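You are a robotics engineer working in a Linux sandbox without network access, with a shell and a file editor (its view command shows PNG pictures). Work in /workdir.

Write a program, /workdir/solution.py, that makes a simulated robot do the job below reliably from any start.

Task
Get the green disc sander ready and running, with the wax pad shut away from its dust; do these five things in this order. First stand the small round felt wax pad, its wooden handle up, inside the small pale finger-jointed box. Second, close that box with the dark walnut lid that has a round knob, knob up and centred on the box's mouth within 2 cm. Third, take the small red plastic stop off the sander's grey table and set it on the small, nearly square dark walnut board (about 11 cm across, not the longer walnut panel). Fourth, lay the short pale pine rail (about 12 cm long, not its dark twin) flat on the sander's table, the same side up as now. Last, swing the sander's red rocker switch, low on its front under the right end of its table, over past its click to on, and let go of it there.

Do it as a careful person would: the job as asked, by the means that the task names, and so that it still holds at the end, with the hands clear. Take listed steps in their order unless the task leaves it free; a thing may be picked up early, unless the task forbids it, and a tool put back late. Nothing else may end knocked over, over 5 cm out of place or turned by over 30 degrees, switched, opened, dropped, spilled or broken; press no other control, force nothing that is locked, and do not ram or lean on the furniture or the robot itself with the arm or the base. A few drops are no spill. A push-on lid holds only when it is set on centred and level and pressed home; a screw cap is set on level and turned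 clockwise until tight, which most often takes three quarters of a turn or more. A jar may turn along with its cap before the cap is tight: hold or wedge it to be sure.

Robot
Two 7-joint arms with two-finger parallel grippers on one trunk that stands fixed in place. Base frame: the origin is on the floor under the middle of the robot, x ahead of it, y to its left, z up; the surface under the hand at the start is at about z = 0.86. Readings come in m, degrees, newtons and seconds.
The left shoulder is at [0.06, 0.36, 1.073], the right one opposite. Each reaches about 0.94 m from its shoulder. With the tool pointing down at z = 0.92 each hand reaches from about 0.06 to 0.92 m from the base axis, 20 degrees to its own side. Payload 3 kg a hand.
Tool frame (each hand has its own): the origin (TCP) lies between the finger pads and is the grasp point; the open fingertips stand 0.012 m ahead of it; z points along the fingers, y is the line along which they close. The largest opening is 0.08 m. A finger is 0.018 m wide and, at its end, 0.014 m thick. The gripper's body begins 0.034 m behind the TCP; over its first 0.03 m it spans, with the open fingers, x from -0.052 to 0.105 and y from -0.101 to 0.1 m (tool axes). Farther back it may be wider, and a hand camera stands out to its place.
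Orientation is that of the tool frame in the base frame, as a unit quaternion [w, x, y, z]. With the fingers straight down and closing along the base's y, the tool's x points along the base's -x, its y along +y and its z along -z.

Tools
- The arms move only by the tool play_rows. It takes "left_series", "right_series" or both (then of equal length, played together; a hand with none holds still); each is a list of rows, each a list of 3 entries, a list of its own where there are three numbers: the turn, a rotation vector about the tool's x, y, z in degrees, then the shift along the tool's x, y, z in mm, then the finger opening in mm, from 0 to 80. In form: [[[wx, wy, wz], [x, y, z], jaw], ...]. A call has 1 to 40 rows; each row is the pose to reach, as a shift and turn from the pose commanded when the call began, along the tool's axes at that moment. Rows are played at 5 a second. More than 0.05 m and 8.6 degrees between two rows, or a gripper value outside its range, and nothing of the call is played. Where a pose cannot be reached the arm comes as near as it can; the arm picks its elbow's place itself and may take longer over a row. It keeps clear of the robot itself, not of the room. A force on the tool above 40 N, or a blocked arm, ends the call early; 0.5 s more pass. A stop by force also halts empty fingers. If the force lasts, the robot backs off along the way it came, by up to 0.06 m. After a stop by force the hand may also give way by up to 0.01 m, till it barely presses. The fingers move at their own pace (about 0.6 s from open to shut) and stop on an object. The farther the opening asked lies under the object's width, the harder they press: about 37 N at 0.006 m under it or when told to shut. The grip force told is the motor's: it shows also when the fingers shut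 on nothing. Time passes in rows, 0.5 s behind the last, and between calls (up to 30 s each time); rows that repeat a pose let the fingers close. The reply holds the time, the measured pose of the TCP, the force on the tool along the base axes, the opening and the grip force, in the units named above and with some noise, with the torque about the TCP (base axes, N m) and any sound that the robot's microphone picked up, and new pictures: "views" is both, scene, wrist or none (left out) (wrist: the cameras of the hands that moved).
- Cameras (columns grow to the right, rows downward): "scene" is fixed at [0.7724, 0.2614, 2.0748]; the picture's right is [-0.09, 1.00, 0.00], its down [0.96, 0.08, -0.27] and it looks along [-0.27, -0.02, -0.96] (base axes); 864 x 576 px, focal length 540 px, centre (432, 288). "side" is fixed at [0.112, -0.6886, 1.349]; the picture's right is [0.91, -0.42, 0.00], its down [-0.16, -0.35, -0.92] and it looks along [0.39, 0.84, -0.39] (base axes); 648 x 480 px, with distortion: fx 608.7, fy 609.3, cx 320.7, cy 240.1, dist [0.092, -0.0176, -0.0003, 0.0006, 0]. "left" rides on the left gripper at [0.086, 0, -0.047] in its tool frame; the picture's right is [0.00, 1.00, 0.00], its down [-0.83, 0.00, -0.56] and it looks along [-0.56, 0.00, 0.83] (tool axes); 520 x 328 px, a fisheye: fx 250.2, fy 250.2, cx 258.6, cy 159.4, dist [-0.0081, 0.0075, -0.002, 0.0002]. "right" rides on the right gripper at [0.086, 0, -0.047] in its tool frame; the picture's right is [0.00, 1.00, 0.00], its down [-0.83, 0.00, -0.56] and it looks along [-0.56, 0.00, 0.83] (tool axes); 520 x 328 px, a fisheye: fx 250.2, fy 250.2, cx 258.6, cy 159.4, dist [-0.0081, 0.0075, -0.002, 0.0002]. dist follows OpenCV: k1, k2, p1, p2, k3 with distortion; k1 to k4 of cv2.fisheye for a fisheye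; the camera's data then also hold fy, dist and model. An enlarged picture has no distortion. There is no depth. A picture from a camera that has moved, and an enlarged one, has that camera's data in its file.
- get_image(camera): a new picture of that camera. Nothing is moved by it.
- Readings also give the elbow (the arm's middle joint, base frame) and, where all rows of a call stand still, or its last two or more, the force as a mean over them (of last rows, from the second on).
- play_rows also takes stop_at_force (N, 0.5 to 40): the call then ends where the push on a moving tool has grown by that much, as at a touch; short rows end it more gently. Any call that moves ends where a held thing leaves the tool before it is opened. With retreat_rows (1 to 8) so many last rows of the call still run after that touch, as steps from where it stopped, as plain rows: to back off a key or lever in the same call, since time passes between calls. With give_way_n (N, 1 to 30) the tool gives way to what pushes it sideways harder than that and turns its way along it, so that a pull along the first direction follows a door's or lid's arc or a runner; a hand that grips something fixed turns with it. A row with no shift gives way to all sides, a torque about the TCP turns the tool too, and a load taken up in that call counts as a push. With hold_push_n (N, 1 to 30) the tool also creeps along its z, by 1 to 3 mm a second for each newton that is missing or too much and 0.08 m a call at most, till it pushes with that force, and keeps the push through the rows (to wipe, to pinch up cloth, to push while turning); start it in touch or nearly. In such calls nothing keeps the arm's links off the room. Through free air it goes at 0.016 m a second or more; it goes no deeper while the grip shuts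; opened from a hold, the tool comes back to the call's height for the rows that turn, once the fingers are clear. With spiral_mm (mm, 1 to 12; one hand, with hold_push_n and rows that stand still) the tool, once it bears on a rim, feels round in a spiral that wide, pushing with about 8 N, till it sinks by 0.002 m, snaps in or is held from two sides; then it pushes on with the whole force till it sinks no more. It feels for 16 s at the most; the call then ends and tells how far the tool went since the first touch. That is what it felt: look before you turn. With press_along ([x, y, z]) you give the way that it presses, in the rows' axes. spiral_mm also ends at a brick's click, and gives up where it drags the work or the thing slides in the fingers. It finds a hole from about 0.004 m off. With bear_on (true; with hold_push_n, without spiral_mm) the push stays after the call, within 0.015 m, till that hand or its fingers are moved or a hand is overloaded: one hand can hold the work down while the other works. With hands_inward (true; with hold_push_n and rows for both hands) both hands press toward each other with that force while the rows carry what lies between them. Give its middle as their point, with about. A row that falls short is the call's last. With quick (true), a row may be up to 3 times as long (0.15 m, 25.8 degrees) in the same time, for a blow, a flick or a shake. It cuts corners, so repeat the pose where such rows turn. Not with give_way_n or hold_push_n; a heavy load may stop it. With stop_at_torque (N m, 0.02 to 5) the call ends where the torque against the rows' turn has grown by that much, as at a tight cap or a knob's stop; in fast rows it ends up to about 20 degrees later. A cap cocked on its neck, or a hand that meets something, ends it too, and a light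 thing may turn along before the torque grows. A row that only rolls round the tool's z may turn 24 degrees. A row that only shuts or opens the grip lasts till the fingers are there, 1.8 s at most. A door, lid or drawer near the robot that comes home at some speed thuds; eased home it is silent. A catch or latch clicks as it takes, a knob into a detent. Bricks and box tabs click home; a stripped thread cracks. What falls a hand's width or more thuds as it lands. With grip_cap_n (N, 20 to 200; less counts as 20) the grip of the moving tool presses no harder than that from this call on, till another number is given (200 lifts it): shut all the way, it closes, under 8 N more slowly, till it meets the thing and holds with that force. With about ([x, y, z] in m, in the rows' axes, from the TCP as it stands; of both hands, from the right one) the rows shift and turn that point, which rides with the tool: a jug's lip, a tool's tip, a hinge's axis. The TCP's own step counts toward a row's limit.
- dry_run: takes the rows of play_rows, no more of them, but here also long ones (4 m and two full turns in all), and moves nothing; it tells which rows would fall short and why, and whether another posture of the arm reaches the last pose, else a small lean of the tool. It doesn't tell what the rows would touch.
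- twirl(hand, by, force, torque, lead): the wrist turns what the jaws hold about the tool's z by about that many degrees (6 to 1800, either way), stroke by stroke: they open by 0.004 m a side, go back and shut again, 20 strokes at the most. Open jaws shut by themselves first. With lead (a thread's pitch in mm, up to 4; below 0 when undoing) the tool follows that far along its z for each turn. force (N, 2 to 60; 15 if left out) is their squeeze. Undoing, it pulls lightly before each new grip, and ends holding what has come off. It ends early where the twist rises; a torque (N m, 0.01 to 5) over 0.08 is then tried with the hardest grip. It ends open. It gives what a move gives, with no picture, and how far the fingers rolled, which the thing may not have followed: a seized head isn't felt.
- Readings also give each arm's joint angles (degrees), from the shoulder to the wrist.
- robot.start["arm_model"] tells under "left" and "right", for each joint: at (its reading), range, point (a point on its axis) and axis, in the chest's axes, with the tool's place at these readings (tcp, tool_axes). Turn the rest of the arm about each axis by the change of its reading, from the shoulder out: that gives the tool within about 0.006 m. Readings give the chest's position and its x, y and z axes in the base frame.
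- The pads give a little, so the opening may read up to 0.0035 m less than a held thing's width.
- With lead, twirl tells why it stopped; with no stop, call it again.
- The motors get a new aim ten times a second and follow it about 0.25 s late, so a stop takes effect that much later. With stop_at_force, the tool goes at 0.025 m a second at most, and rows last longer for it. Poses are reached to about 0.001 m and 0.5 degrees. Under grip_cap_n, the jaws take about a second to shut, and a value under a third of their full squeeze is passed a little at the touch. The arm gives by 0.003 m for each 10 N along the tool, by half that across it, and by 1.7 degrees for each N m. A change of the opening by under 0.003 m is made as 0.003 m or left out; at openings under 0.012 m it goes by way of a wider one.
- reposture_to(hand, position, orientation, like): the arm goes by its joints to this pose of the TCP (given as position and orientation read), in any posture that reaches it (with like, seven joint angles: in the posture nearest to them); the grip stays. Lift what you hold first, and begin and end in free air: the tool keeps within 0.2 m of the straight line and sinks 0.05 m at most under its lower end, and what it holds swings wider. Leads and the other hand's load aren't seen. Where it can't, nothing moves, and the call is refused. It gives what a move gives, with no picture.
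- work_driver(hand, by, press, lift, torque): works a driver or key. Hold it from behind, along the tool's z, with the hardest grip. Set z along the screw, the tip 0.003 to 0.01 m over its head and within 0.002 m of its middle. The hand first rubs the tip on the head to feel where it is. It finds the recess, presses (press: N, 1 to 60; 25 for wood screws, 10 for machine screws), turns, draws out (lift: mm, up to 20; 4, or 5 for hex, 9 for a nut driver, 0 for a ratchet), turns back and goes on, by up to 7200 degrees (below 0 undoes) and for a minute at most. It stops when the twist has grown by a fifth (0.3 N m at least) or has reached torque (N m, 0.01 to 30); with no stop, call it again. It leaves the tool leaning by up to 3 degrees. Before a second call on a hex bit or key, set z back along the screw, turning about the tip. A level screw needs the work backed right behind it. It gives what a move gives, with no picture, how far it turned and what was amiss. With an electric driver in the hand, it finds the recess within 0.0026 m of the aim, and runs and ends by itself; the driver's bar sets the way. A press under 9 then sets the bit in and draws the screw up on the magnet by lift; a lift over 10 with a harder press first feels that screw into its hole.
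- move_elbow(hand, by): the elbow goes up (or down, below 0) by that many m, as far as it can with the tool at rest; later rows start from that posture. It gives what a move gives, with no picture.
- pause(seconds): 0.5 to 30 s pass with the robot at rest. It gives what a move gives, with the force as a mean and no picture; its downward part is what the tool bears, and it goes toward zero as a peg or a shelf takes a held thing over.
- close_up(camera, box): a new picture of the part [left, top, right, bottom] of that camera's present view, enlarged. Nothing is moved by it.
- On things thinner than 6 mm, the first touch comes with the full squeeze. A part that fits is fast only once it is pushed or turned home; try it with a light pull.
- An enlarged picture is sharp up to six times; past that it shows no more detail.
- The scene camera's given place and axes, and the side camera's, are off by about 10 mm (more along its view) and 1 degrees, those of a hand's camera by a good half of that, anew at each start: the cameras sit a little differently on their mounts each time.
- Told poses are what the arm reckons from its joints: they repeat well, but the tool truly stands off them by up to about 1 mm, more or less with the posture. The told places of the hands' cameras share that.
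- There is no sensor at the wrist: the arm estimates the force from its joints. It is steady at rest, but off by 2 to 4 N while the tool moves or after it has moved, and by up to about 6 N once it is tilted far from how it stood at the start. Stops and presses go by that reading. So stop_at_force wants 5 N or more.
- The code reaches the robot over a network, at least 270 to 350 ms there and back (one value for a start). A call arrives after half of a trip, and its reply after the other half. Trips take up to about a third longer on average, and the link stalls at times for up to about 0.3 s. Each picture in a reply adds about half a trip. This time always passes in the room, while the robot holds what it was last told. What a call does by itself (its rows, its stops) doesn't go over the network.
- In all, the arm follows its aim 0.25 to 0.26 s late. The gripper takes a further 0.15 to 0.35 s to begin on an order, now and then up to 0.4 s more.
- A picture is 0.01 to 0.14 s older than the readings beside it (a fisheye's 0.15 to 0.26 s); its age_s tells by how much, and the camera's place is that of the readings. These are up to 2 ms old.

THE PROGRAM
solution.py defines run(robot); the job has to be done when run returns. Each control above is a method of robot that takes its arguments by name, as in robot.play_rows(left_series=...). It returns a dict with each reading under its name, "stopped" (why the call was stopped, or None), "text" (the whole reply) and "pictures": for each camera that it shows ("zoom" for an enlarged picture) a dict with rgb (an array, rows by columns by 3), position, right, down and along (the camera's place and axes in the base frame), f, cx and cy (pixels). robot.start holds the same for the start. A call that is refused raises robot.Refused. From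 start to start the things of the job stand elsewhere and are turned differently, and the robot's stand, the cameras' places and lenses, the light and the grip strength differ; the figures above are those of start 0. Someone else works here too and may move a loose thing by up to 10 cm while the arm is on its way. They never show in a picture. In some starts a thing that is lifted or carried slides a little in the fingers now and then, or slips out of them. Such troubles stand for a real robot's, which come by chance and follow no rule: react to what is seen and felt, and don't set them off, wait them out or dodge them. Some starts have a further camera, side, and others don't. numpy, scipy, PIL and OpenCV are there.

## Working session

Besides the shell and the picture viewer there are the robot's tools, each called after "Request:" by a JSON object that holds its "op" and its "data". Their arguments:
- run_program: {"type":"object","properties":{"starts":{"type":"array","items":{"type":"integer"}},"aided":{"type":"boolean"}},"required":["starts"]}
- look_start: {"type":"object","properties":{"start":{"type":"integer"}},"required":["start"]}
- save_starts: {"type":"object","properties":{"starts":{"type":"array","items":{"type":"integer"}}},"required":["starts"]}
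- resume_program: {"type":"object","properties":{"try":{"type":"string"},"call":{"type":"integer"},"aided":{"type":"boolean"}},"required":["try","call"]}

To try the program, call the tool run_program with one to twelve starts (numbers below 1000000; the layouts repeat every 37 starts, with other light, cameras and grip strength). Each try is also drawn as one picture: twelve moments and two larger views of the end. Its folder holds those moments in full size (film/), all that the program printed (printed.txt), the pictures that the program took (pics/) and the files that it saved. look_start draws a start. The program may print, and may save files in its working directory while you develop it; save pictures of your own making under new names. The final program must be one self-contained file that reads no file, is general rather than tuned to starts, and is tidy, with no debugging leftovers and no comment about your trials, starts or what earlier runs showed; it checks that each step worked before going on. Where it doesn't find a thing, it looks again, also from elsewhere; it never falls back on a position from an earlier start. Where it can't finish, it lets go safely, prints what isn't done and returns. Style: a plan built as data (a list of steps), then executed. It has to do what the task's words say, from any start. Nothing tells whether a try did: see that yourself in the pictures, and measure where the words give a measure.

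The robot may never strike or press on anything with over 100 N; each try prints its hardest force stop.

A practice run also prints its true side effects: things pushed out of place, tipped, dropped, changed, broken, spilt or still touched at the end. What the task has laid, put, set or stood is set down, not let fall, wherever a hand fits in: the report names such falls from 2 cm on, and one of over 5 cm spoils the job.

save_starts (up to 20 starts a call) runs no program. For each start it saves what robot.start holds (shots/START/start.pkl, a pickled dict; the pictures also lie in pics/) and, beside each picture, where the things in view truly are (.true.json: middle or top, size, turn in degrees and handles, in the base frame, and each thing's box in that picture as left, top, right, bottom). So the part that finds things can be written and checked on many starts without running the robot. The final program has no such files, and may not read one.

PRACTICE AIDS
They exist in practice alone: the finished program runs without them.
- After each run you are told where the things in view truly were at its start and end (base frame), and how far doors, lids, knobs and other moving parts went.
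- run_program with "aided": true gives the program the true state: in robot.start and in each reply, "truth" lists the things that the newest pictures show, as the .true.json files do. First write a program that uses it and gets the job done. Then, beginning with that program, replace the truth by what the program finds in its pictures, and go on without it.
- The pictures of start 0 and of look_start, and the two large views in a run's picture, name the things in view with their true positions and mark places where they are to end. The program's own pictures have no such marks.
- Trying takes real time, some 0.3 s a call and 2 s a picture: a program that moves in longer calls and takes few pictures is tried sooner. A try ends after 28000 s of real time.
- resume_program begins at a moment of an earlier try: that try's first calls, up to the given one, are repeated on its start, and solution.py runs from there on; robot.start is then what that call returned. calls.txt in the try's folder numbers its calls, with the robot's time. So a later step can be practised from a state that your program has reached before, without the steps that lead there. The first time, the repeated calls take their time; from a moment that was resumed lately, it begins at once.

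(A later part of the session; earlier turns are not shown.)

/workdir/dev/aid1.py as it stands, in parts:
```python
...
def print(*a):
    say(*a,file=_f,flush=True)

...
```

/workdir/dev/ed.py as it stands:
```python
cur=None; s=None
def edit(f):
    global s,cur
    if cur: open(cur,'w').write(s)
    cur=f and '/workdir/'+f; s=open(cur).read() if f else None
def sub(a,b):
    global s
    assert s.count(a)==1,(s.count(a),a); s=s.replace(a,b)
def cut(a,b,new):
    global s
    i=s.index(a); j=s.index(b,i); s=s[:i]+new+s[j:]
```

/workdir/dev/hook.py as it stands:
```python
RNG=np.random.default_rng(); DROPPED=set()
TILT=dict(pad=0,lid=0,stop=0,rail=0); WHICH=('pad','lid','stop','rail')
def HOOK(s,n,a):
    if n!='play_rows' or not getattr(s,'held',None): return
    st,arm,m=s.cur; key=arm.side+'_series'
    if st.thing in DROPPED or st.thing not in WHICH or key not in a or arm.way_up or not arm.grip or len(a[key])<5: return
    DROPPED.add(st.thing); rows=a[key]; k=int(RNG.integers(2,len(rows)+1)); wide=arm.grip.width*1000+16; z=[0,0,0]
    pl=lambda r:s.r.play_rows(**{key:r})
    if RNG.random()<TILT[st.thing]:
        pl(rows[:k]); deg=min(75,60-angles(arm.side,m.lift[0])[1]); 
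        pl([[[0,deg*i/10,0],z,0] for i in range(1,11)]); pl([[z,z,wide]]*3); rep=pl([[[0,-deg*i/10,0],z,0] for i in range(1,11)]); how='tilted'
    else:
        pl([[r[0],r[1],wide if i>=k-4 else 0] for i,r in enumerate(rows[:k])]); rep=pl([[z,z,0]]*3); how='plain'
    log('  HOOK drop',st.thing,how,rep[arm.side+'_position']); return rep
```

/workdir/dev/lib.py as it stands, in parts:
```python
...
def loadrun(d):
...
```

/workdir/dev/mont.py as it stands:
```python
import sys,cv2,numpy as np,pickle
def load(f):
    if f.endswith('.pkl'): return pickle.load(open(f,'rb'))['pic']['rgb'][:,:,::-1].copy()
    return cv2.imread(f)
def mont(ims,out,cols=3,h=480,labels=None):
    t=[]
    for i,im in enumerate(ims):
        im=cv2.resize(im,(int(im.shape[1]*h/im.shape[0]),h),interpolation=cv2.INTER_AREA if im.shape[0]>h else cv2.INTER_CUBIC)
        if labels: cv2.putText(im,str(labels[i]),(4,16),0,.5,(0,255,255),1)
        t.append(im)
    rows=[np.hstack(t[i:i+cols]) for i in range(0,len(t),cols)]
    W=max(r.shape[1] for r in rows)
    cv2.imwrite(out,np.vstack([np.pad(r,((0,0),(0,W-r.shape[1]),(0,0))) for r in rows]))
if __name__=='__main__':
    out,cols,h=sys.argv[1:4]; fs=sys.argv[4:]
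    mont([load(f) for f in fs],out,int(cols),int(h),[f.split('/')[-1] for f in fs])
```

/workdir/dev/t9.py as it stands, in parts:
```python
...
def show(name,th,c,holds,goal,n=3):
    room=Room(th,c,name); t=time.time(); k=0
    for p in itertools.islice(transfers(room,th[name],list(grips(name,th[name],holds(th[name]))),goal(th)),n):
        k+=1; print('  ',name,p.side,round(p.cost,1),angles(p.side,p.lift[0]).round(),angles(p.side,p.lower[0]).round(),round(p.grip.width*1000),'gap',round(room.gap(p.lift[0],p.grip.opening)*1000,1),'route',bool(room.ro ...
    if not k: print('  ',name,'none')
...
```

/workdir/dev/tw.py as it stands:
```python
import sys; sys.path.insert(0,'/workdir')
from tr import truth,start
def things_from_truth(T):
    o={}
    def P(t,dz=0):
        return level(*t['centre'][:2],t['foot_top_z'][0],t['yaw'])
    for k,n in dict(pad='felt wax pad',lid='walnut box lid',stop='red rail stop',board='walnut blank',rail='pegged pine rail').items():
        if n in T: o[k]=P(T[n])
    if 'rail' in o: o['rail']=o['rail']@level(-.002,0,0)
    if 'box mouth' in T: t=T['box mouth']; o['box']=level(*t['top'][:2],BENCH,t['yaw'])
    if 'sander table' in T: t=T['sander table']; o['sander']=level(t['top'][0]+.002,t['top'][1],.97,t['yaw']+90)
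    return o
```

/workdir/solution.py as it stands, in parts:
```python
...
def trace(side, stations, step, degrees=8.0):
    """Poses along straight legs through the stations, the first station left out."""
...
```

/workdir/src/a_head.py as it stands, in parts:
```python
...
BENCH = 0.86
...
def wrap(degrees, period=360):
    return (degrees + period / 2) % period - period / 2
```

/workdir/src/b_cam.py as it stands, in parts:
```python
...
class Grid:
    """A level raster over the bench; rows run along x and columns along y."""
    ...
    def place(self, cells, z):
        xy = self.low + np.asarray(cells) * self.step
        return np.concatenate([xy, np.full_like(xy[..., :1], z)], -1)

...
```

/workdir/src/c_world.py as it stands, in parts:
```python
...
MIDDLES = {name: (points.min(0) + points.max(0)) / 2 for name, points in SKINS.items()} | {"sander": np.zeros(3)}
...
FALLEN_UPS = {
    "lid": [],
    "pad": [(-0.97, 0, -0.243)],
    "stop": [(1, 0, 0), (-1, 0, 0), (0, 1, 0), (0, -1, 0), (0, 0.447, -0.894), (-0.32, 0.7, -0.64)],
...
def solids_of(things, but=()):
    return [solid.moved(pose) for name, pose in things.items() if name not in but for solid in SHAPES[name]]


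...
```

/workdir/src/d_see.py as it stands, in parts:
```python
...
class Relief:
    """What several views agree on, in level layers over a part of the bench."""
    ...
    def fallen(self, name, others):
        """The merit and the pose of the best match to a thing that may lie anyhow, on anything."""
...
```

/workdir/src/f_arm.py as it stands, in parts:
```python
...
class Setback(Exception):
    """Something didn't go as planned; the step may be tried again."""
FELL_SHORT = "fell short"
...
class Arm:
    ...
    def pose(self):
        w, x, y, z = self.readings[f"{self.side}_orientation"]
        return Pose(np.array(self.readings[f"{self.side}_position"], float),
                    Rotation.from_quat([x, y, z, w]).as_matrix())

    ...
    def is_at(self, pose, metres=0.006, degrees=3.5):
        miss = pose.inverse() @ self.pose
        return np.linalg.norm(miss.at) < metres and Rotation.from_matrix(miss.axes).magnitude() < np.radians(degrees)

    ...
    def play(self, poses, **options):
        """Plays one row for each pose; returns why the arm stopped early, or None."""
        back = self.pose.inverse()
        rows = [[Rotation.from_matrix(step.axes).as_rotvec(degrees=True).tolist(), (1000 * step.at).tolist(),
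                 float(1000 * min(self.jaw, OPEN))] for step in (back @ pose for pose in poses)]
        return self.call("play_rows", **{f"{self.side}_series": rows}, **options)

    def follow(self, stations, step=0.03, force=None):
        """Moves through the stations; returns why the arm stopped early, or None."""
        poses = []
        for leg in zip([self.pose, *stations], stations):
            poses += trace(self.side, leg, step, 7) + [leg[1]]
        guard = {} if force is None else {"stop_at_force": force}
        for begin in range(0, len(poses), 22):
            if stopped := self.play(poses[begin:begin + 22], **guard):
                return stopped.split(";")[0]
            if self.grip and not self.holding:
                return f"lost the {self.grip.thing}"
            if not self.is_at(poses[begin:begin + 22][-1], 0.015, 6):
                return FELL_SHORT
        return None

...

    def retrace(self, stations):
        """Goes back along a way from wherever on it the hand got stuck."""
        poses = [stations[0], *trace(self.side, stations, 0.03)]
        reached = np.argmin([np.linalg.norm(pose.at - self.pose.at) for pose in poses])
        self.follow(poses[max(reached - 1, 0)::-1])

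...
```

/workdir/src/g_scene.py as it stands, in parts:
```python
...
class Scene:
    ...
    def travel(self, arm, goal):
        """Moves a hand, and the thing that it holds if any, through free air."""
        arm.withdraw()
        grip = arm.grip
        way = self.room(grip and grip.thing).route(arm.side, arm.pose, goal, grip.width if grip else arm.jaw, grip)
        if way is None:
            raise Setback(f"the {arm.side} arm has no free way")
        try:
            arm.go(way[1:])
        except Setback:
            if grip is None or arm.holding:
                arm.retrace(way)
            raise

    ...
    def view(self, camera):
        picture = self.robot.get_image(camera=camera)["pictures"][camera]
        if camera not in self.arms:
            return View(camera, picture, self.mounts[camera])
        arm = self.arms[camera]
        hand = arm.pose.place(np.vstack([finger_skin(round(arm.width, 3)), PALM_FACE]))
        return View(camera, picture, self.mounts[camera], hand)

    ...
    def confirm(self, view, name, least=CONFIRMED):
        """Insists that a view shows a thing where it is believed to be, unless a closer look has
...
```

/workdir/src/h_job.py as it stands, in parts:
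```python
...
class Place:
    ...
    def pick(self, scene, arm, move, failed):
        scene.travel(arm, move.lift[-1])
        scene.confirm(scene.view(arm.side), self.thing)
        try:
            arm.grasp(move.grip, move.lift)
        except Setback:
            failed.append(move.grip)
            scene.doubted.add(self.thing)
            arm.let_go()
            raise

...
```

View /workdir/pics/a.png

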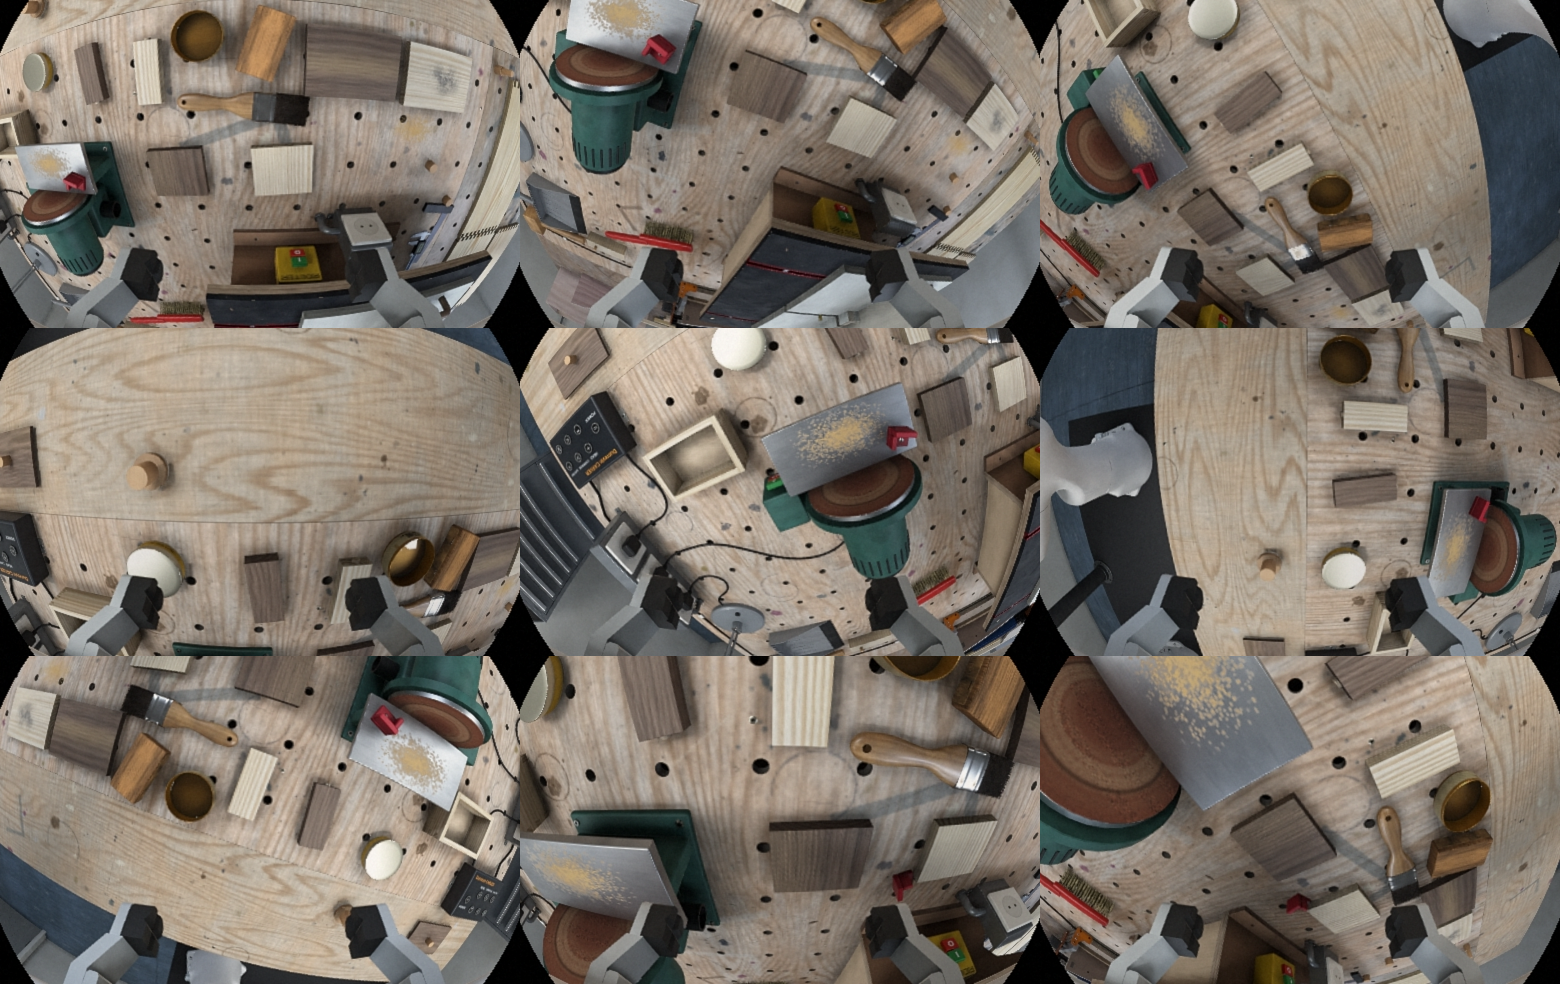

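```bash
cd /workdir; grep -n "lid" runs/029_start56/detail.txt | cut -c1-160 | head -30; cat > dev/p14.py <<'E'
exec(open('/workdir/dev/lib.py').read())
import itertools
def groups(L,tag):
    for k,g in itertools.groupby(L,key=lambda l:l['tag']):
        if k==tag: yield list(g)
name=sys.argv[1]
for d in sys.argv[2:]:
    d='/workdir/runs/'+d; L=loadrun(d)
    for g in list(groups(L,'locate_'+name))[:2]:
        g=g[:6]; th=g[-1]['things']; T=g[-1]['T'][{'lid':'walnut box lid'}[name]]
        V=[l['view'] for l in g]
        # target: where the views' axes meet
        A=sum(np.eye(3)-np.outer(v.axes[:,2],v.axes[:,2]) for v in V); b=sum((np.eye(3)-np.outer(v.axes[:,2],v.axes[:,2]))@v.at for v in V)
        eye=np.mean([v.at for v in V],0); tg=np.array([eye[0]+.063,eye[1],BENCH])
        R=Relief(V,Grid(tg-.18,tg+.18,.002)); t=time.time()
        m,p=R.fallen(name,solids_of(th,[name]))
        print(d[-11:],len(V),round(m,2),np.round((p.place(MIDDLES[name])-T['centre'])*1000,1),round(wrap(p.yaw-T['yaw'],180),1),round(p.tilt),T.get('tilt'),round(time.time()-t,1))
E
python3 dev/p14.py lid 029_start56 029_start49 029_start54 029_start55 029_start57; grep -l "fallen lid" runs/*/detail.txt
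```

```text
3:  standing lid 0.65 [-0.3, 0.3, 0.0] y-0.0 tilt0/0 14
24:plan lid right 0.5 [30.  0.  0.] [30.  0.  0.] w 18 final True tilt 0 0.3 t 181.1
25:  shows hover_lid lid 0.66 0.7 [-0.3, 0.3, 0.0] y-0.0 tilt0/0
27:  HOOK drop lid plain [0.7185, -0.1505, 0.9891]
28:   line_up raised the right arm lost the lid t 202.3
29:   deliver raised the right arm lost the lid t 205.8
30:  fallen lid 0.45 [118.6, 42.7, 26.8] y-0.0 tilt0/21 6 2
31:  located lid t 226.7
32:plan lid right 0.0 [-0.  0.  0.] [-0.  0.  0.] w 18 final True tilt 0 0.1 t 226.7
33:  shows hover_lid lid 0.28 0.5 [118.6, 42.7, 26.8] y-0.0 tilt0/21
34:   pick raised the lid may not be where it was t 233.3
35:  standing lid 0.47 [118.5, 42.6, 26.8] y-0.0 tilt0/21 6
36:  fallen lid 0.48 [118.3, 42.5, 28.0] y-0.1 tilt0/21 6 2
37:  located lid t 273.2
38:plan lid right 0.0 [-0.  0.  0.] [-0.  0.  0.] w 18 final True tilt 0 0.1 t 273.2
39:   pick raised the fingers missed the lid t 290.3
40:  standing lid 0.47 [118.8, 42.4, 28.0] y-0.1 tilt0/21 6
41:  fallen lid 0.47 [118.5, 42.6, 27.5] y0.0 tilt0/21 6 2
42:  located lid t 329.5
43:plan lid right 0.6 [-30.   0.   0.] [-30.   0.   0.] w 18 final True tilt 0 0.1 t 329.5
44:   pick raised the fingers missed the lid t 345.8
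45:  standing lid 0.47 [118.8, 42.3, 27.5] y-0.0 tilt0/21 6
46:  fallen lid 0.47 [118.5, 42.3, 28.1] y-0.0 tilt0/21 6 2
47:  located lid t 385.2
48:plan lid right 1.1 [60.  0.  0.] [60.  0.  0.] w 18 final True tilt 0 0.1 t 385.2
49:   pick raised the fingers missed the lid t 404.1
50:  standing lid 0.46 [118.3, 42.5, 28.1] y-0.0 tilt0/21 6
51:  fallen lid 0.47 [118.2, 42.5, 27.5] y-0.1 tilt0/21 6 2
52:  located lid t 444.2
53:plan lid right 1.2 [-60.   0.   0.] [-60.   0.   0.] w 18 final True tilt 0 0.1 t 444.2
029_start56 6 0.44 [118.6  42.6  27.1] -0.1 0 21 2.3
029_start56 6 0.47 [118.2  42.5  27.8] -0.1 0 21 2.1
029_start49 6 0.71 [-0.5 -0.1 -0.5] -0.4 14 14 2.1
029_start54 6 0.62 [-1.3 -0.9 -0.8] -0.2 0 0 2.1
029_start54 6 0.67 [-1.6 -0.3 -0.4] -0.3 12 12 2.2
029_start55 6 0.64 [-1.6 -0.8 -0.7] 0.2 15 16 2.2
029_start57 6 0.7 [ 0.7  0.4 -0.1] 0.3 0 0 2.4
runs/012_start18/detail.txt
runs/023_start21/detail.txt
runs/023_start35/detail.txt
runs/023_start8/detail.txt
runs/025_start38/detail.txt
runs/026_start42/detail.txt
runs/027_start49/detail.txt
runs/027_start50/detail.txt
runs/027_start51/detail.txt
runs/027_start52/detail.txt
runs/027_start53/detail.txt
runs/029_start49/detail.txt
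runs/029_start54/detail.txt
runs/029_start55/detail.txt
runs/029_start56/detail.txt
runs/029_start57/detail.txt
```

```bash
cd /workdir; cat > /tmp/e1.py <<'E'
exec(open('/workdir/dev/ed.py').read())
edit('src/c_world.py')
sub('''    "lid": [],
''','''    "lid": [(0.3, 0, 0.95), (0, 0.33, 0.94), (0.25, 0.27, 0.93), (-0.25, 0.27, 0.93), (0, 0.6, 0.8)],
''')
edit(None)
E
python3 /tmp/e1.py; python3 dev/p14.py lid 029_start56 029_start49 029_start54 029_start55 029_start57 027_start49 027_start50 027_start51 027_start52 027_start53 026_start42 025_start38 023_start21 023_start35 023_start8
```

```text
029_start56 6 0.71 [0.4 0.5 0.4] -0.2 21 21 8.7
029_start56 6 0.68 [0.1 0.5 0.4] -0.0 21 21 9.0
029_start49 6 0.7 [-0.5  0.1 -0.6] -0.2 14 14 9.7
029_start54 6 0.62 [-1.3 -0.9 -0.8] -0.2 0 0 9.1
029_start54 6 0.67 [-1.7 -0.3 -0.3] -0.3 12 12 9.8
029_start55 6 0.64 [-1.6 -0.8 -0.7] 0.2 15 16 9.7
029_start57 6 0.7 [ 0.7  0.4 -0.1] 0.3 0 0 10.0
027_start49 6 0.63 [-0.7  0.5 -1.2] -0.3 20 20 10.1
027_start50 6 0.66 [-0.9 -0.1 -0.4] -0.1 16 16 9.2
027_start51 6 0.72 [-0.5 -0.3 -0.9] -0.3 0 0 9.8
027_start52 6 0.64 [-1.6  0.2 -0.7] 0.4 0 0 9.4
027_start52 6 0.62 [-0.6 -0.  -0. ] -0.5 0 0 11.1
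027_start53 6 0.68 [1.8 1.2 0. ] -0.4 0 0 10.1
026_start42 5 0.56 [-1.9 -0.4 -0.6] 0.2 0 0 9.2
026_start42 6 0.65 [-0.9 -0.5 -1. ] 0.2 0 0 10.2
025_start38 6 0.7 [1.  0.3 0.3] -0.4 0 0 10.1
023_start21 6 0.64 [ 0.5  0.4 -0.3] -0.5 0 0 9.6
023_start35 6 0.68 [-0.6 -0.2 -0.5] 0.2 0 0 9.5
/023_start8 6 0.63 [1.6 0.2 0.5] -0.5 10 10 10.8
```

```bash
cd /workdir; grep -n -A6 "^FALLEN_UPS" src/c_world.py; diff <(cat src/[a-y]_*.py) solution.py; ls runs | tail -3; cat dev/sum.py
```

```text
104:FALLEN_UPS = {
105-    "lid": [(0.3, 0, 0.95), (0, 0.33, 0.94), (0.25, 0.27, 0.93), (-0.25, 0.27, 0.93), (0, 0.6, 0.8)],
106-    "pad": [(-0.97, 0, -0.243)],
107-    "stop": [(1, 0, 0), (-1, 0, 0), (0, 1, 0), (0, -1, 0), (0, 0.447, -0.894), (-0.32, 0.7, -0.64)],
108-    "rail": [(0, 1, 0)],
109-}
110-
364c364
<     "lid": [(0.3, 0, 0.95), (0, 0.33, 0.94), (0.25, 0.27, 0.93), (-0.25, 0.27, 0.93), (0, 0.6, 0.8)],
---
>     "lid": [],
029_start55
029_start56
029_start57
import sys,glob,re
for d in sorted(glob.glob(f'/workdir/runs/{sys.argv[1]}_*'),key=lambda d:int(d.split('start')[1])):
    if len(sys.argv)>2 and d.split('start')[1] not in sys.argv[2:]: continue
    o=[]; L=open(d+'/detail.txt').read().split('\n'); st=[]; sh=[]
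    for l in L:
        w=l.split()
        if not w: continue
        nums=lambda: [float(x) for x in re.findall(r'-?\d+\.?\d*',l[l.index('['):l.index(']')])] if '[' in l else [0]
        if w[0]=='standing' and w[-1] in('14','13') and len(st)<7: st.append((float(w[2]),max(map(abs,nums())),w[1]))
        elif w[0]=='shows':
            if float(w[3])<(.27 if 'over' in w[1] else .4) or float(w[4])>4: o.append(l)
        elif w[0]=='plan' and w[1]!='raised':
            if float(w[3])>8 or 'False' in l: o.append(l)
        elif w[0]=='inhand':
            if max(map(abs,nums()))>3.5: o.append(l)
        elif w[0]=='down':
            if max(map(abs,nums()))>2: o.append(l)
        elif w[0]=='stop:':
            if 'changed by' not in l or ' 12 [' in l: o.append(l)
        elif w[0] in('survey','picked','red','heard:','located','end','spiral','lineup') or 'wood chip' in l: pass
        elif w[0]=='rubbed':
            if w[1]!='True': o.append(l)
        elif w[0]=='pressed':
            if float(w[-1])<.06 or w[2]!='0.0': o.append(l)
        else: o.append(l)
    print('==',d.split('/')[-1],'min merit',min(st)[::2],'max err',max(s[1] for s in st),L[-2][:20]); 
    for l in o: print('   ',l.strip()[:170])
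```

```bash
cd /workdir; rm -rf src_bak4; cp -r src src_bak4; cat > /tmp/e2.py <<'E'
exec(open('/workdir/dev/ed.py').read())
edit('src/f_arm.py')
cut('''    def follow(self, stations''','''    def retrace(''','''    def follow(self, stations, step=0.03, force=None, within=np.inf):
        """Moves through the stations; within some distance of the last, a touch of this force stops
        the hand. Returns why the arm stopped early, or None."""
        poses = []
        for leg in zip([self.pose, *stations], stations):
            poses += trace(self.side, leg, step, 7) + [leg[1]]
        for near, part in itertools.groupby(poses, lambda pose: np.linalg.norm(pose.at - poses[-1].at) < within):
            while batch := list(itertools.islice(part, 22)):
                if stopped := self.play(batch, **{"stop_at_force": force} if force and near else {}):
                    return stopped.split(";")[0]
                if self.grip and not self.holding:
                    return f"lost the {self.grip.thing}"
                if not self.is_at(batch[-1], 0.015, 6):
                    return FELL_SHORT
        return None

    def go(self, stations, *how):
        """Follows the stations, and insists on arriving."""
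        stopped = self.follow(stations, *how)
        if stopped or not self.is_at(stations[-1]):
            raise Setback(f"the {self.side} arm {stopped or FELL_SHORT}")

''')
edit('src/g_scene.py')
sub('''        """Moves a hand, and the thing that it holds if any, through free air."""
''','''        """Moves a hand, and the thing that it holds if any, through free air. An empty hand feels
        its way where it comes down among what the map may not show."""
''')
sub('''            arm.go(way[1:])
''','''            arm.go(way[1:], 0.03, 15, 0.12 if grip is None and goal.at[2] < BENCH + 0.25 else 0)
''')
edit('src/h_job.py')
sub('''        scene.travel(arm, move.lift[-1])
        scene.confirm(scene.view(arm.side), self.thing)
        try:
''','''        try:
            scene.travel(arm, move.lift[-1])
        except Setback:
            failed += [move.grip] * 2
            raise
        scene.confirm(scene.view(arm.side), self.thing)
        try:
''')
edit(None)
E
python3 /tmp/e2.py; grep -n "\.go(" src/*.py; cat src/[a-y]_*.py dev/wrap.py dev/hook.py > solution.py; python3 -c "import ast;ast.parse(open('solution.py').read())"
```

```text
src/g_scene.py:41:            arm.go(way[1:], 0.03, 15, 0.12 if grip is None and goal.at[2] < BENCH + 0.25 else 0)
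src/h_job.py:119:        arm.go([arm.pose.shifted(0.02 * UP)])
src/h_job.py:188:            arm.go([near], 0.01, 12)
```

Request:
{"op": "run_program", "data": {"starts": [49,56,58,59,60,61], "aided": true}}

```text
start 49: the program ran to its end; ended at 848 s after 323 calls; force stops 0; side effects: pegged pine was dropped, not set down; pegged pine rail was let fall 7 cm into its place; picture: runs/030_start49/film.png
truly, at the start (base frame, m): felt wax pad middle [0.43, 0.171, 0.885], turned 170.0 degrees; finger-jointed box top [0.7, 0.01, 0.865], turned -90.0 degrees; walnut box lid middle [0.401, -0.13, 0.877], turned -90.0 degrees; box mouth top [0.7, 0.01, 0.916], turned -90.0 degrees; red rail stop middle [0.768, 0.312, 0.985], turned 69.0 degrees; walnut blank middle [0.806, 0.47, 0.868], turned 3.0 degrees; pegged pine rail middle [0.61, 0.44, 0.871], turned 179.0 degrees; sander table top [0.746, 0.24, 0.97], turned -90.0 degrees; sander switch middle [0.793, 0.119, 0.908], turned to -11.0 degrees (shut -11.0, open 11.0); carver power button middle [0.555, -0.128, 0.911], slid to -0.0 (shut 0.0, open 0.002); pegged walnut rail middle [0.602, 0.315, 0.871], turned 7.0 degrees; head up button middle [0.575, -0.172, 0.911], slid to -0.0 (shut 0.0, open 0.002); head down button middle [0.532, -0.172, 0.911], slid to -0.0 (shut 0.0, open 0.002); carriage forward button middle [0.575, -0.213, 0.911], slid to -0.0 (shut 0.0, open 0.002); carriage back button middle [0.532, -0.213, 0.911], slid to -0.0 (shut 0.0, open 0.002); wax tin lid middle [0.57, 0.16, 0.883], turned -80.0 degrees
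truly, at the end (base frame, m): felt wax pad middle [0.7, 0.01, 0.89], turned 164.0 degrees; walnut box lid middle [0.7, 0.011, 0.933], turned -89.0 degrees; box mouth top [0.7, 0.01, 0.916], turned -90.0 degrees; red rail stop middle [0.806, 0.47, 0.89], turned 33.0 degrees; walnut blank middle [0.806, 0.47, 0.868], turned 3.0 degrees; pegged pine rail middle [0.718, 0.261, 0.981], turned 87.0 degrees; sander table top [0.746, 0.24, 0.97], turned -90.0 degrees; sander switch middle [0.793, 0.119, 0.908], turned to -11.0 degrees (shut -11.0, open 11.0); oil dish middle [0.56, 0.53, 0.875], turned -82.0 degrees; sanding block middle [0.575, 0.635, 0.875], turned -19.0 degrees
truly, parts that move: sander switch turns from -11 (shut) to 11 (open) degrees: -11 at the start, -11 to -11 on the way, -11 at the end; carver power button slides from 0 (shut) to 2 (open) mm: -0 at the start, -0 to -0 on the way, -0 at the end; head up button slides from 0 (shut) to 2 (open) mm: -0 at the start, -0 to -0 on the way, -0 at the end; head down button slides from 0 (shut) to 2 (open) mm: -0 at the start, -0 to -0 on the way, -0 at the end; carriage forward button slides from 0 (shut) to 2 (open) mm: -0 at the start, -0 to -0 on the way, -0 at the end; carriage back button slides from 0 (shut) to 2 (open) mm: -0 at the start, -0 to -0 on the way, -0 at the end; gantry away button slides from 0 (shut) to 2 (open) mm: -0 at the start, -0 to -0 on the way, -0 at the end; gantry return button slides from 0 (shut) to 2 (open) mm: -0 at the start, -0 to -0 on the way, -0 at the end
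stand the wax pad in the box: the left arm lost the pad
stand the wax pad in the box: the pad may not be where it was
Done: stand the wax pad in the box
close the box with its lid: the right arm lost the lid
Done: close the box with its lid
set the stop on the walnut board: the left arm lost the stop
Done: set the stop on the walnut board
lay the pine rail on the sander's table: the left arm lost the rail
lay the pine rail on the sander's table: there is no way to grip the rail
lay the pine rail on the sander's table: there is no way to grip the rail
lay the pine rail on the sander's table: there is no way to grip the rail
lay the pine rail on the sander's table: there is no way to grip the rail
lay the pine rail on the sander's table: there is no way to grip the rail
lay the pine rail on the sander's table: there is no way to grip the rail
lay the pine rail on the sander's table: there is no way to grip the rail
lay the pine rail on the sander's table: there is no way to grip the rail
lay the pine rail on the sander's table: there is no way to grip the rail
Not done: lay the pine rail on the sander's table
Not done: switch the sander on

start 56: the program ran to its end; ended at 774 s after 261 calls; force stops 0; side effects: red stop was dropped, not set down; picture: runs/030_start56/film.png
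truly, at the start (base frame, m): felt wax pad middle [0.501, -0.079, 0.885], turned -8.0 degrees; finger-jointed box top [0.75, -0.14, 0.865], turned -90.0 degrees; walnut box lid middle [0.408, -0.302, 0.877], turned -90.0 degrees; box mouth top [0.75, -0.14, 0.916], turned -90.0 degrees; red rail stop middle [0.815, 0.1, 0.985], turned -20.0 degrees; walnut blank middle [0.86, 0.394, 0.868], turned -94.0 degrees; pegged pine rail middle [0.473, 0.2, 0.871], turned 7.0 degrees; sander table top [0.796, 0.09, 0.97], turned -90.0 degrees; sander switch middle [0.843, -0.031, 0.908], turned to -11.0 degrees (shut -11.0, open 11.0); pegged walnut rail middle [0.652, 0.165, 0.871], turned 7.0 degrees; sanding disc middle [0.854, 0.09, 0.985], turned to 0.0 degrees (shut 0.0, open 360.0); wax tin lid middle [0.62, 0.01, 0.883], turned -80.0 degrees; oil dish middle [0.61, 0.38, 0.875], turned -82.0 degrees; wax tin middle [0.62, 0.01, 0.872], turned -80.0 degrees; carver power button middle [0.605, -0.278, 0.911], slid to -0.0 (shut 0.0, open 0.002); head down button middle [0.582, -0.322, 0.911], slid to -0.0 (shut 0.0, open 0.002)
truly, at the end (base frame, m): felt wax pad middle [0.749, -0.139, 0.89], turned -44.0 degrees; walnut box lid middle [0.751, -0.14, 0.933], turned -90.0 degrees; box mouth top [0.75, -0.14, 0.916], turned -90.0 degrees; red rail stop middle [0.953, 0.263, 0.874], turned -54.0 degrees; walnut blank middle [0.86, 0.394, 0.868], turned -94.0 degrees; pegged pine rail middle [0.473, 0.2, 0.871], turned 7.0 degrees; sander table top [0.796, 0.09, 0.97], turned -90.0 degrees; sander switch middle [0.843, -0.031, 0.908], turned to -11.0 degrees (shut -11.0, open 11.0); gantry return button middle [0.582, -0.404, 0.911], slid to -0.0 (shut 0.0, open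 0.002)
truly, parts that move: sander switch turns from -11 (shut) to 11 (open) degrees: -11 at the start, -11 to -11 on the way, -11 at the end; sanding disc turns from 0 (shut) to 360 (open) degrees: 0 at the start, 0 to 0 on the way, 0 at the end; carver power button slides from 0 (shut) to 2 (open) mm: -0 at the start, -0 to -0 on the way, -0 at the end; head down button slides from 0 (shut) to 2 (open) mm: -0 at the start, -0 to -0 on the way, -0 at the end; head up button slides from 0 (shut) to 2 (open) mm: -0 at the start, -0 to -0 on the way, -0 at the end; carriage back button slides from 0 (shut) to 2 (open) mm: -0 at the start, -0 to -0 on the way, -0 at the end; carriage forward button slides from 0 (shut) to 2 (open) mm: -0 at the start, -0 to -0 on the way, -0 at the end; gantry away button slides from 0 (shut) to 2 (open) mm: -0 at the start, -0 to -0 on the way, -0 at the end
stand the wax pad in the box: the right arm lost the pad
Done: stand the wax pad in the box
close the box with its lid: the right arm lost the lid
Done: close the box with its lid
set the stop on the walnut board: the left arm stopped in row 5 (left hand): the held thing left the tool
set the stop on the walnut board: the left arm stopped in row 6 (left hand): the held thing left the tool
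set the stop on the walnut board: the stop may not be where it was
set the stop on the walnut board: the left arm lost the stop
set the stop on the walnut board: there is no way to grip the stop
set the stop on the walnut board: there is no way to grip the stop
set the stop on the walnut board: there is no way to grip the stop
set the stop on the walnut board: there is no way to grip the stop
set the stop on the walnut board: there is no way to grip the stop
set the stop on the walnut board: there is no way to grip the stop
Not done: set the stop on the walnut board
Not done: lay the pine rail on the sander's table
Not done: switch the sander on

start 58: the program ran to its end; ended at 965 s after 318 calls; force stops 0; side effects: none; picture: runs/030_start58/film.png
truly, at the start (base frame, m): felt wax pad middle [0.436, 0.007, 0.885], turned -179.0 degrees; finger-jointed box top [0.8, -0.09, 0.865], turned -90.0 degrees; walnut box lid middle [0.359, -0.256, 0.877], turned -90.0 degrees; box mouth top [0.8, -0.09, 0.916], turned -90.0 degrees; red rail stop middle [0.878, 0.105, 0.985], turned -60.0 degrees; walnut blank middle [0.961, 0.385, 0.868], turned 18.0 degrees; pegged pine rail middle [0.82, 0.317, 0.871], turned -10.0 degrees; sander table top [0.846, 0.14, 0.97], turned -90.0 degrees; sander switch middle [0.893, 0.019, 0.908], turned to -11.0 degrees (shut -11.0, open 11.0); carver power button middle [0.655, -0.228, 0.911], slid to -0.0 (shut 0.0, open 0.002); head down button middle [0.632, -0.272, 0.911], slid to -0.0 (shut 0.0, open 0.002); head up button middle [0.675, -0.272, 0.911], slid to -0.0 (shut 0.0, open 0.002); carriage back button middle [0.632, -0.313, 0.911], slid to -0.0 (shut 0.0, open 0.002); carriage forward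 button middle [0.675, -0.313, 0.911], slid to -0.0 (shut 0.0, open 0.002); gantry return button middle [0.632, -0.354, 0.911], slid to -0.0 (shut 0.0, open 0.002); gantry away button middle [0.675, -0.354, 0.911], slid to -0.0 (shut 0.0, open 0.002)
truly, at the end (base frame, m): felt wax pad middle [0.8, -0.089, 0.89], turned -173.0 degrees; walnut box lid middle [0.799, -0.091, 0.933], turned 90.0 degrees; box mouth top [0.8, -0.09, 0.916], turned -90.0 degrees; red rail stop middle [0.946, 0.385, 0.891], turned -97.0 degrees; walnut blank middle [0.961, 0.385, 0.868], turned 18.0 degrees; pegged pine rail middle [0.845, 0.176, 0.981], turned -69.0 degrees; sander table top [0.846, 0.14, 0.97], turned -90.0 degrees; sander switch middle [0.893, 0.019, 0.908], turned to 10.9 degrees (shut -11.0, open 11.0)
truly, parts that move: sander switch turns from -11 (shut) to 11 (open) degrees: -11 at the start, -11 to 10.9 on the way, 10.9 at the end; carver power button slides from 0 (shut) to 2 (open) mm: -0 at the start, -0 to -0 on the way, -0 at the end; head down button slides from 0 (shut) to 2 (open) mm: -0 at the start, -0 to -0 on the way, -0 at the end; head up button slides from 0 (shut) to 2 (open) mm: -0 at the start, -0 to -0 on the way, -0 at the end; carriage back button slides from 0 (shut) to 2 (open) mm: -0 at the start, -0 to -0 on the way, -0 at the end; carriage forward button slides from 0 (shut) to 2 (open) mm: -0 at the start, -0 to -0 on the way, -0 at the end; gantry return button slides from 0 (shut) to 2 (open) mm: -0 at the start, -0 to -0 on the way, -0 at the end; gantry away button slides from 0 (shut) to 2 (open) mm: -0 at the start, -0 to -0 on the way, -0 at the end
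stand the wax pad in the box: the right arm lost the pad
stand the wax pad in the box: the fingers were stopped short of the pad
Done: stand the wax pad in the box
close the box with its lid: the right arm lost the lid
Done: close the box with its lid
set the stop on the walnut board: the left arm lost the stop
Done: set the stop on the walnut board
lay the pine rail on the sander's table: the left arm lost the rail
lay the pine rail on the sander's table: the rail may not be where it was
Done: lay the pine rail on the sander's table
Done: switch the sander on

start 59: the program ran to its end; ended at 685 s after 252 calls; force stops 0; side effects: none; picture: runs/030_start59/film.png
truly, at the start (base frame, m): felt wax pad middle [0.57, -0.228, 0.885], turned 26.0 degrees; finger-jointed box top [0.7, -0.19, 0.865], turned -90.0 degrees; walnut box lid middle [0.431, -0.019, 0.877], turned -90.0 degrees; box mouth top [0.7, -0.19, 0.916], turned -90.0 degrees; red rail stop middle [0.747, 0.095, 0.985], turned 50.0 degrees; walnut blank middle [0.841, 0.296, 0.868], turned -140.0 degrees; pegged pine rail middle [0.413, 0.133, 0.871], turned 122.0 degrees; sander table top [0.746, 0.04, 0.97], turned -90.0 degrees; sander switch middle [0.793, -0.081, 0.908], turned to -11.0 degrees (shut -11.0, open 11.0); carver power button middle [0.555, -0.328, 0.911], slid to -0.0 (shut 0.0, open 0.002); oil dish middle [0.56, 0.33, 0.875], turned -82.0 degrees; head up button middle [0.575, -0.372, 0.911], slid to -0.0 (shut 0.0, open 0.002); finger-jointed box middle [0.7, -0.19, 0.89], turned -90.0 degrees; pegged walnut rail middle [0.602, 0.115, 0.871], turned 7.0 degrees; head down button middle [0.532, -0.372, 0.911], slid to -0.0 (shut 0.0, open 0.002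); carriage forward button middle [0.575, -0.413, 0.911], slid to -0.0 (shut 0.0, open 0.002)
truly, at the end (base frame, m): felt wax pad middle [0.701, -0.191, 0.89], turned 40.0 degrees; walnut box lid middle [0.701, -0.19, 0.933], turned -89.0 degrees; box mouth top [0.702, -0.191, 0.916], turned -89.0 degrees; red rail stop middle [0.841, 0.295, 0.891], turned 70.0 degrees; walnut blank middle [0.841, 0.296, 0.868], turned -140.0 degrees; pegged pine rail middle [0.746, 0.004, 0.981], turned 69.0 degrees; sander table top [0.746, 0.04, 0.97], turned -90.0 degrees; sander switch middle [0.793, -0.081, 0.908], turned to 10.9 degrees (shut -11.0, open 11.0); gantry return button middle [0.532, -0.454, 0.911], slid to -0.0 (shut 0.0, open 0.002); gantry away button middle [0.575, -0.454, 0.911], slid to -0.0 (shut 0.0, open 0.002); carriage back button middle [0.532, -0.413, 0.911], slid to -0.0 (shut 0.0, open 0.002); carriage forward button middle [0.575, -0.413, 0.911], slid to -0.0 (shut 0.0, open 0.002); head down button middle [0.532, -0.372, 0.911], slid to -0.0 (shut 0.0, open 0.002)
truly, parts that move: sander switch turns from -11 (shut) to 11 (open) degrees: -11 at the start, -11 to 10.9 on the way, 10.9 at the end; carver power button slides from 0 (shut) to 2 (open) mm: -0 at the start, -0 to -0 on the way, -0 at the end; head up button slides from 0 (shut) to 2 (open) mm: -0 at the start, -0 to -0 on the way, -0 at the end; head down button slides from 0 (shut) to 2 (open) mm: -0 at the start, -0 to -0 on the way, -0 at the end; carriage forward button slides from 0 (shut) to 2 (open) mm: -0 at the start, -0 to -0 on the way, -0 at the end; carriage back button slides from 0 (shut) to 2 (open) mm: -0 at the start, -0 to -0 on the way, -0 at the end;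 gantry away button slides from 0 (shut) to 2 (open) mm: -0 at the start, -0 to -0 on the way, -0 at the end; gantry return button slides from 0 (shut) to 2 (open) mm: -0 at the start, -0 to -0 on the way, -0 at the end
stand the wax pad in the box: the right arm lost the pad
Done: stand the wax pad in the box
close the box with its lid: the right arm lost the lid
close the box with its lid: the box may not be where it was
Done: close the box with its lid
set the stop on the walnut board: the left arm lost the stop
Done: set the stop on the walnut board
lay the pine rail on the sander's table: the left arm lost the rail
Done: lay the pine rail on the sander's table
Done: switch the sander on

start 60: the program ran to its end; ended at 729 s after 245 calls; force stops 0; side effects: none; picture: runs/030_start60/film.png
truly, at the start (base frame, m): felt wax pad middle [0.588, 0.002, 0.885], turned 47.0 degrees; finger-jointed box top [0.7, 0.06, 0.865], turned -90.0 degrees; walnut box lid middle [0.275, -0.027, 0.877], turned -90.0 degrees; box mouth top [0.7, 0.06, 0.916], turned -90.0 degrees; red rail stop middle [0.77, 0.373, 0.985], turned -150.0 degrees; walnut blank middle [0.845, 0.536, 0.868], turned -53.0 degrees; pegged pine rail middle [0.422, 0.387, 0.871], turned -103.0 degrees; sander table top [0.746, 0.29, 0.97], turned -90.0 degrees; sander switch middle [0.793, 0.169, 0.908], turned to -11.0 degrees (shut -11.0, open 11.0); carver power button middle [0.555, -0.078, 0.911], slid to -0.0 (shut 0.0, open 0.002); head up button middle [0.575, -0.122, 0.911], slid to -0.0 (shut 0.0, open 0.002); head down button middle [0.532, -0.122, 0.911], slid to -0.0 (shut 0.0, open 0.002); carriage forward button middle [0.575, -0.163, 0.911], slid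 to -0.0 (shut 0.0, open 0.002); carriage back button middle [0.532, -0.163, 0.911], slid to -0.0 (shut 0.0, open 0.002); gantry away button middle [0.575, -0.204, 0.911], slid to -0.0 (shut 0.0, open 0.002); gantry return button middle [0.532, -0.204, 0.911], slid to -0.0 (shut 0.0, open 0.002)
truly, at the end (base frame, m): felt wax pad middle [0.699, 0.059, 0.89], turned 43.0 degrees; walnut box lid middle [0.701, 0.06, 0.933], turned -90.0 degrees; box mouth top [0.701, 0.06, 0.916], turned -90.0 degrees; red rail stop middle [0.847, 0.535, 0.892], turned -61.0 degrees; walnut blank middle [0.845, 0.536, 0.868], turned -53.0 degrees; pegged pine rail middle [0.745, 0.249, 0.981], turned -111.0 degrees; sander table top [0.746, 0.29, 0.97], turned -90.0 degrees; sander switch middle [0.793, 0.169, 0.908], turned to 11.0 degrees (shut -11.0, open 11.0); oil dish middle [0.56, 0.58, 0.875], turned -82.0 degrees; sanding block middle [0.575, 0.685, 0.875], turned -19.0 degrees
truly, parts that move: sander switch turns from -11 (shut) to 11 (open) degrees: -11 at the start, -11 to 11 on the way, 11 at the end; carver power button slides from 0 (shut) to 2 (open) mm: -0 at the start, -0 to -0 on the way, -0 at the end; head up button slides from 0 (shut) to 2 (open) mm: -0 at the start, -0 to -0 on the way, -0 at the end; head down button slides from 0 (shut) to 2 (open) mm: -0 at the start, -0 to -0 on the way, -0 at the end; carriage forward button slides from 0 (shut) to 2 (open) mm: -0 at the start, -0 to -0 on the way, -0 at the end; carriage back button slides from 0 (shut) to 2 (open) mm: -0 at the start, -0 to -0 on the way, -0 at the end; gantry away button slides from 0 (shut) to 2 (open) mm: -0 at the start, -0 to -0 on the way, -0 at the end; gantry return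 button slides from 0 (shut) to 2 (open) mm: -0 at the start, -0 to -0 on the way, -0 at the end
stand the wax pad in the box: the left arm lost the pad
Done: stand the wax pad in the box
close the box with its lid: the left arm lost the lid
Done: close the box with its lid
set the stop on the walnut board: the left arm lost the stop
Done: set the stop on the walnut board
lay the pine rail on the sander's table: the left arm lost the rail
Done: lay the pine rail on the sander's table
Done: switch the sander on

start 61: the program ran to its end; ended at 942 s after 324 calls; force stops 0; side effects: none; picture: runs/030_start61/film.png
truly, at the start (base frame, m): felt wax pad middle [0.524, -0.012, 0.885], turned 67.0 degrees; finger-jointed box top [0.75, -0.14, 0.865], turned -90.0 degrees; walnut box lid middle [0.335, -0.056, 0.877], turned -90.0 degrees; box mouth top [0.75, -0.14, 0.916], turned -90.0 degrees; red rail stop middle [0.773, 0.098, 0.985], turned -29.0 degrees; walnut blank middle [0.906, 0.3, 0.868], turned -27.0 degrees; pegged pine rail middle [0.491, 0.295, 0.871], turned -34.0 degrees; sander table top [0.796, 0.09, 0.97], turned -90.0 degrees; sander switch middle [0.843, -0.031, 0.908], turned to -11.0 degrees (shut -11.0, open 11.0); carver power button middle [0.605, -0.278, 0.911], slid to -0.0 (shut 0.0, open 0.002); head up button middle [0.625, -0.322, 0.911], slid to -0.0 (shut 0.0, open 0.002); head down button middle [0.582, -0.322, 0.911], slid to -0.0 (shut 0.0, open 0.002); carriage forward button middle [0.625, -0.363, 0.911], slid to -0.0 (shut 0.0, open 0.002); carriage back button middle [0.582, -0.363, 0.911], slid to -0.0 (shut 0.0, open 0.002); gantry away button middle [0.625, -0.404, 0.911], slid to -0.0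 (shut 0.0, open 0.002); gantry return button middle [0.582, -0.404, 0.911], slid to -0.0 (shut 0.0, open 0.002)
truly, at the end (base frame, m): felt wax pad middle [0.751, -0.141, 0.89], turned -5.0 degrees; walnut box lid middle [0.751, -0.14, 0.933], turned -90.0 degrees; box mouth top [0.75, -0.14, 0.916], turned -90.0 degrees; red rail stop middle [0.895, 0.302, 0.891], turned -15.0 degrees; walnut blank middle [0.906, 0.3, 0.868], turned -27.0 degrees; pegged pine rail middle [0.796, 0.053, 0.981], turned -110.0 degrees; sander table top [0.796, 0.09, 0.97], turned -90.0 degrees; sander switch middle [0.843, -0.031, 0.908], turned to 10.9 degrees (shut -11.0, open 11.0); gantry return button middle [0.582, -0.404, 0.911], slid to -0.0 (shut 0.0, open 0.002)
truly, parts that move: sander switch turns from -11 (shut) to 11 (open) degrees: -11 at the start, -11 to 10.9 on the way, 10.9 at the end; carver power button slides from 0 (shut) to 2 (open) mm: -0 at the start, -0 to -0 on the way, -0 at the end; head up button slides from 0 (shut) to 2 (open) mm: -0 at the start, -0 to -0 on the way, -0 at the end; head down button slides from 0 (shut) to 2 (open) mm: -0 at the start, -0 to -0 on the way, -0 at the end; carriage forward button slides from 0 (shut) to 2 (open) mm: -0 at the start, -0 to -0 on the way, -0 at the end; carriage back button slides from 0 (shut) to 2 (open) mm: -0 at the start, -0 to -0 on the way, -0 at the end; gantry away button slides from 0 (shut) to 2 (open) mm: -0 at the start, -0 to -0 on the way, -0 at the end; gantry return button slides from 0 (shut) to 2 (open) mm: -0 at the start, -0 to -0 on the way, -0 at the end
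stand the wax pad in the box: the right arm stopped in row 5 (right hand): the held thing left the tool
stand the wax pad in the box: the right arm lost the pad
stand the wax pad in the box: the fingers were stopped short of the pad
Done: stand the wax pad in the box
close the box with its lid: the right arm lost the lid
close the box with its lid: the right arm stopped in row 4 (right hand): the held thing left the tool
Done: close the box with its lid
set the stop on the walnut board: the left arm lost the stop
Done: set the stop on the walnut board
lay the pine rail on the sander's table: the left arm lost the rail
Done: lay the pine rail on the sander's table
Done: switch the sander on
```

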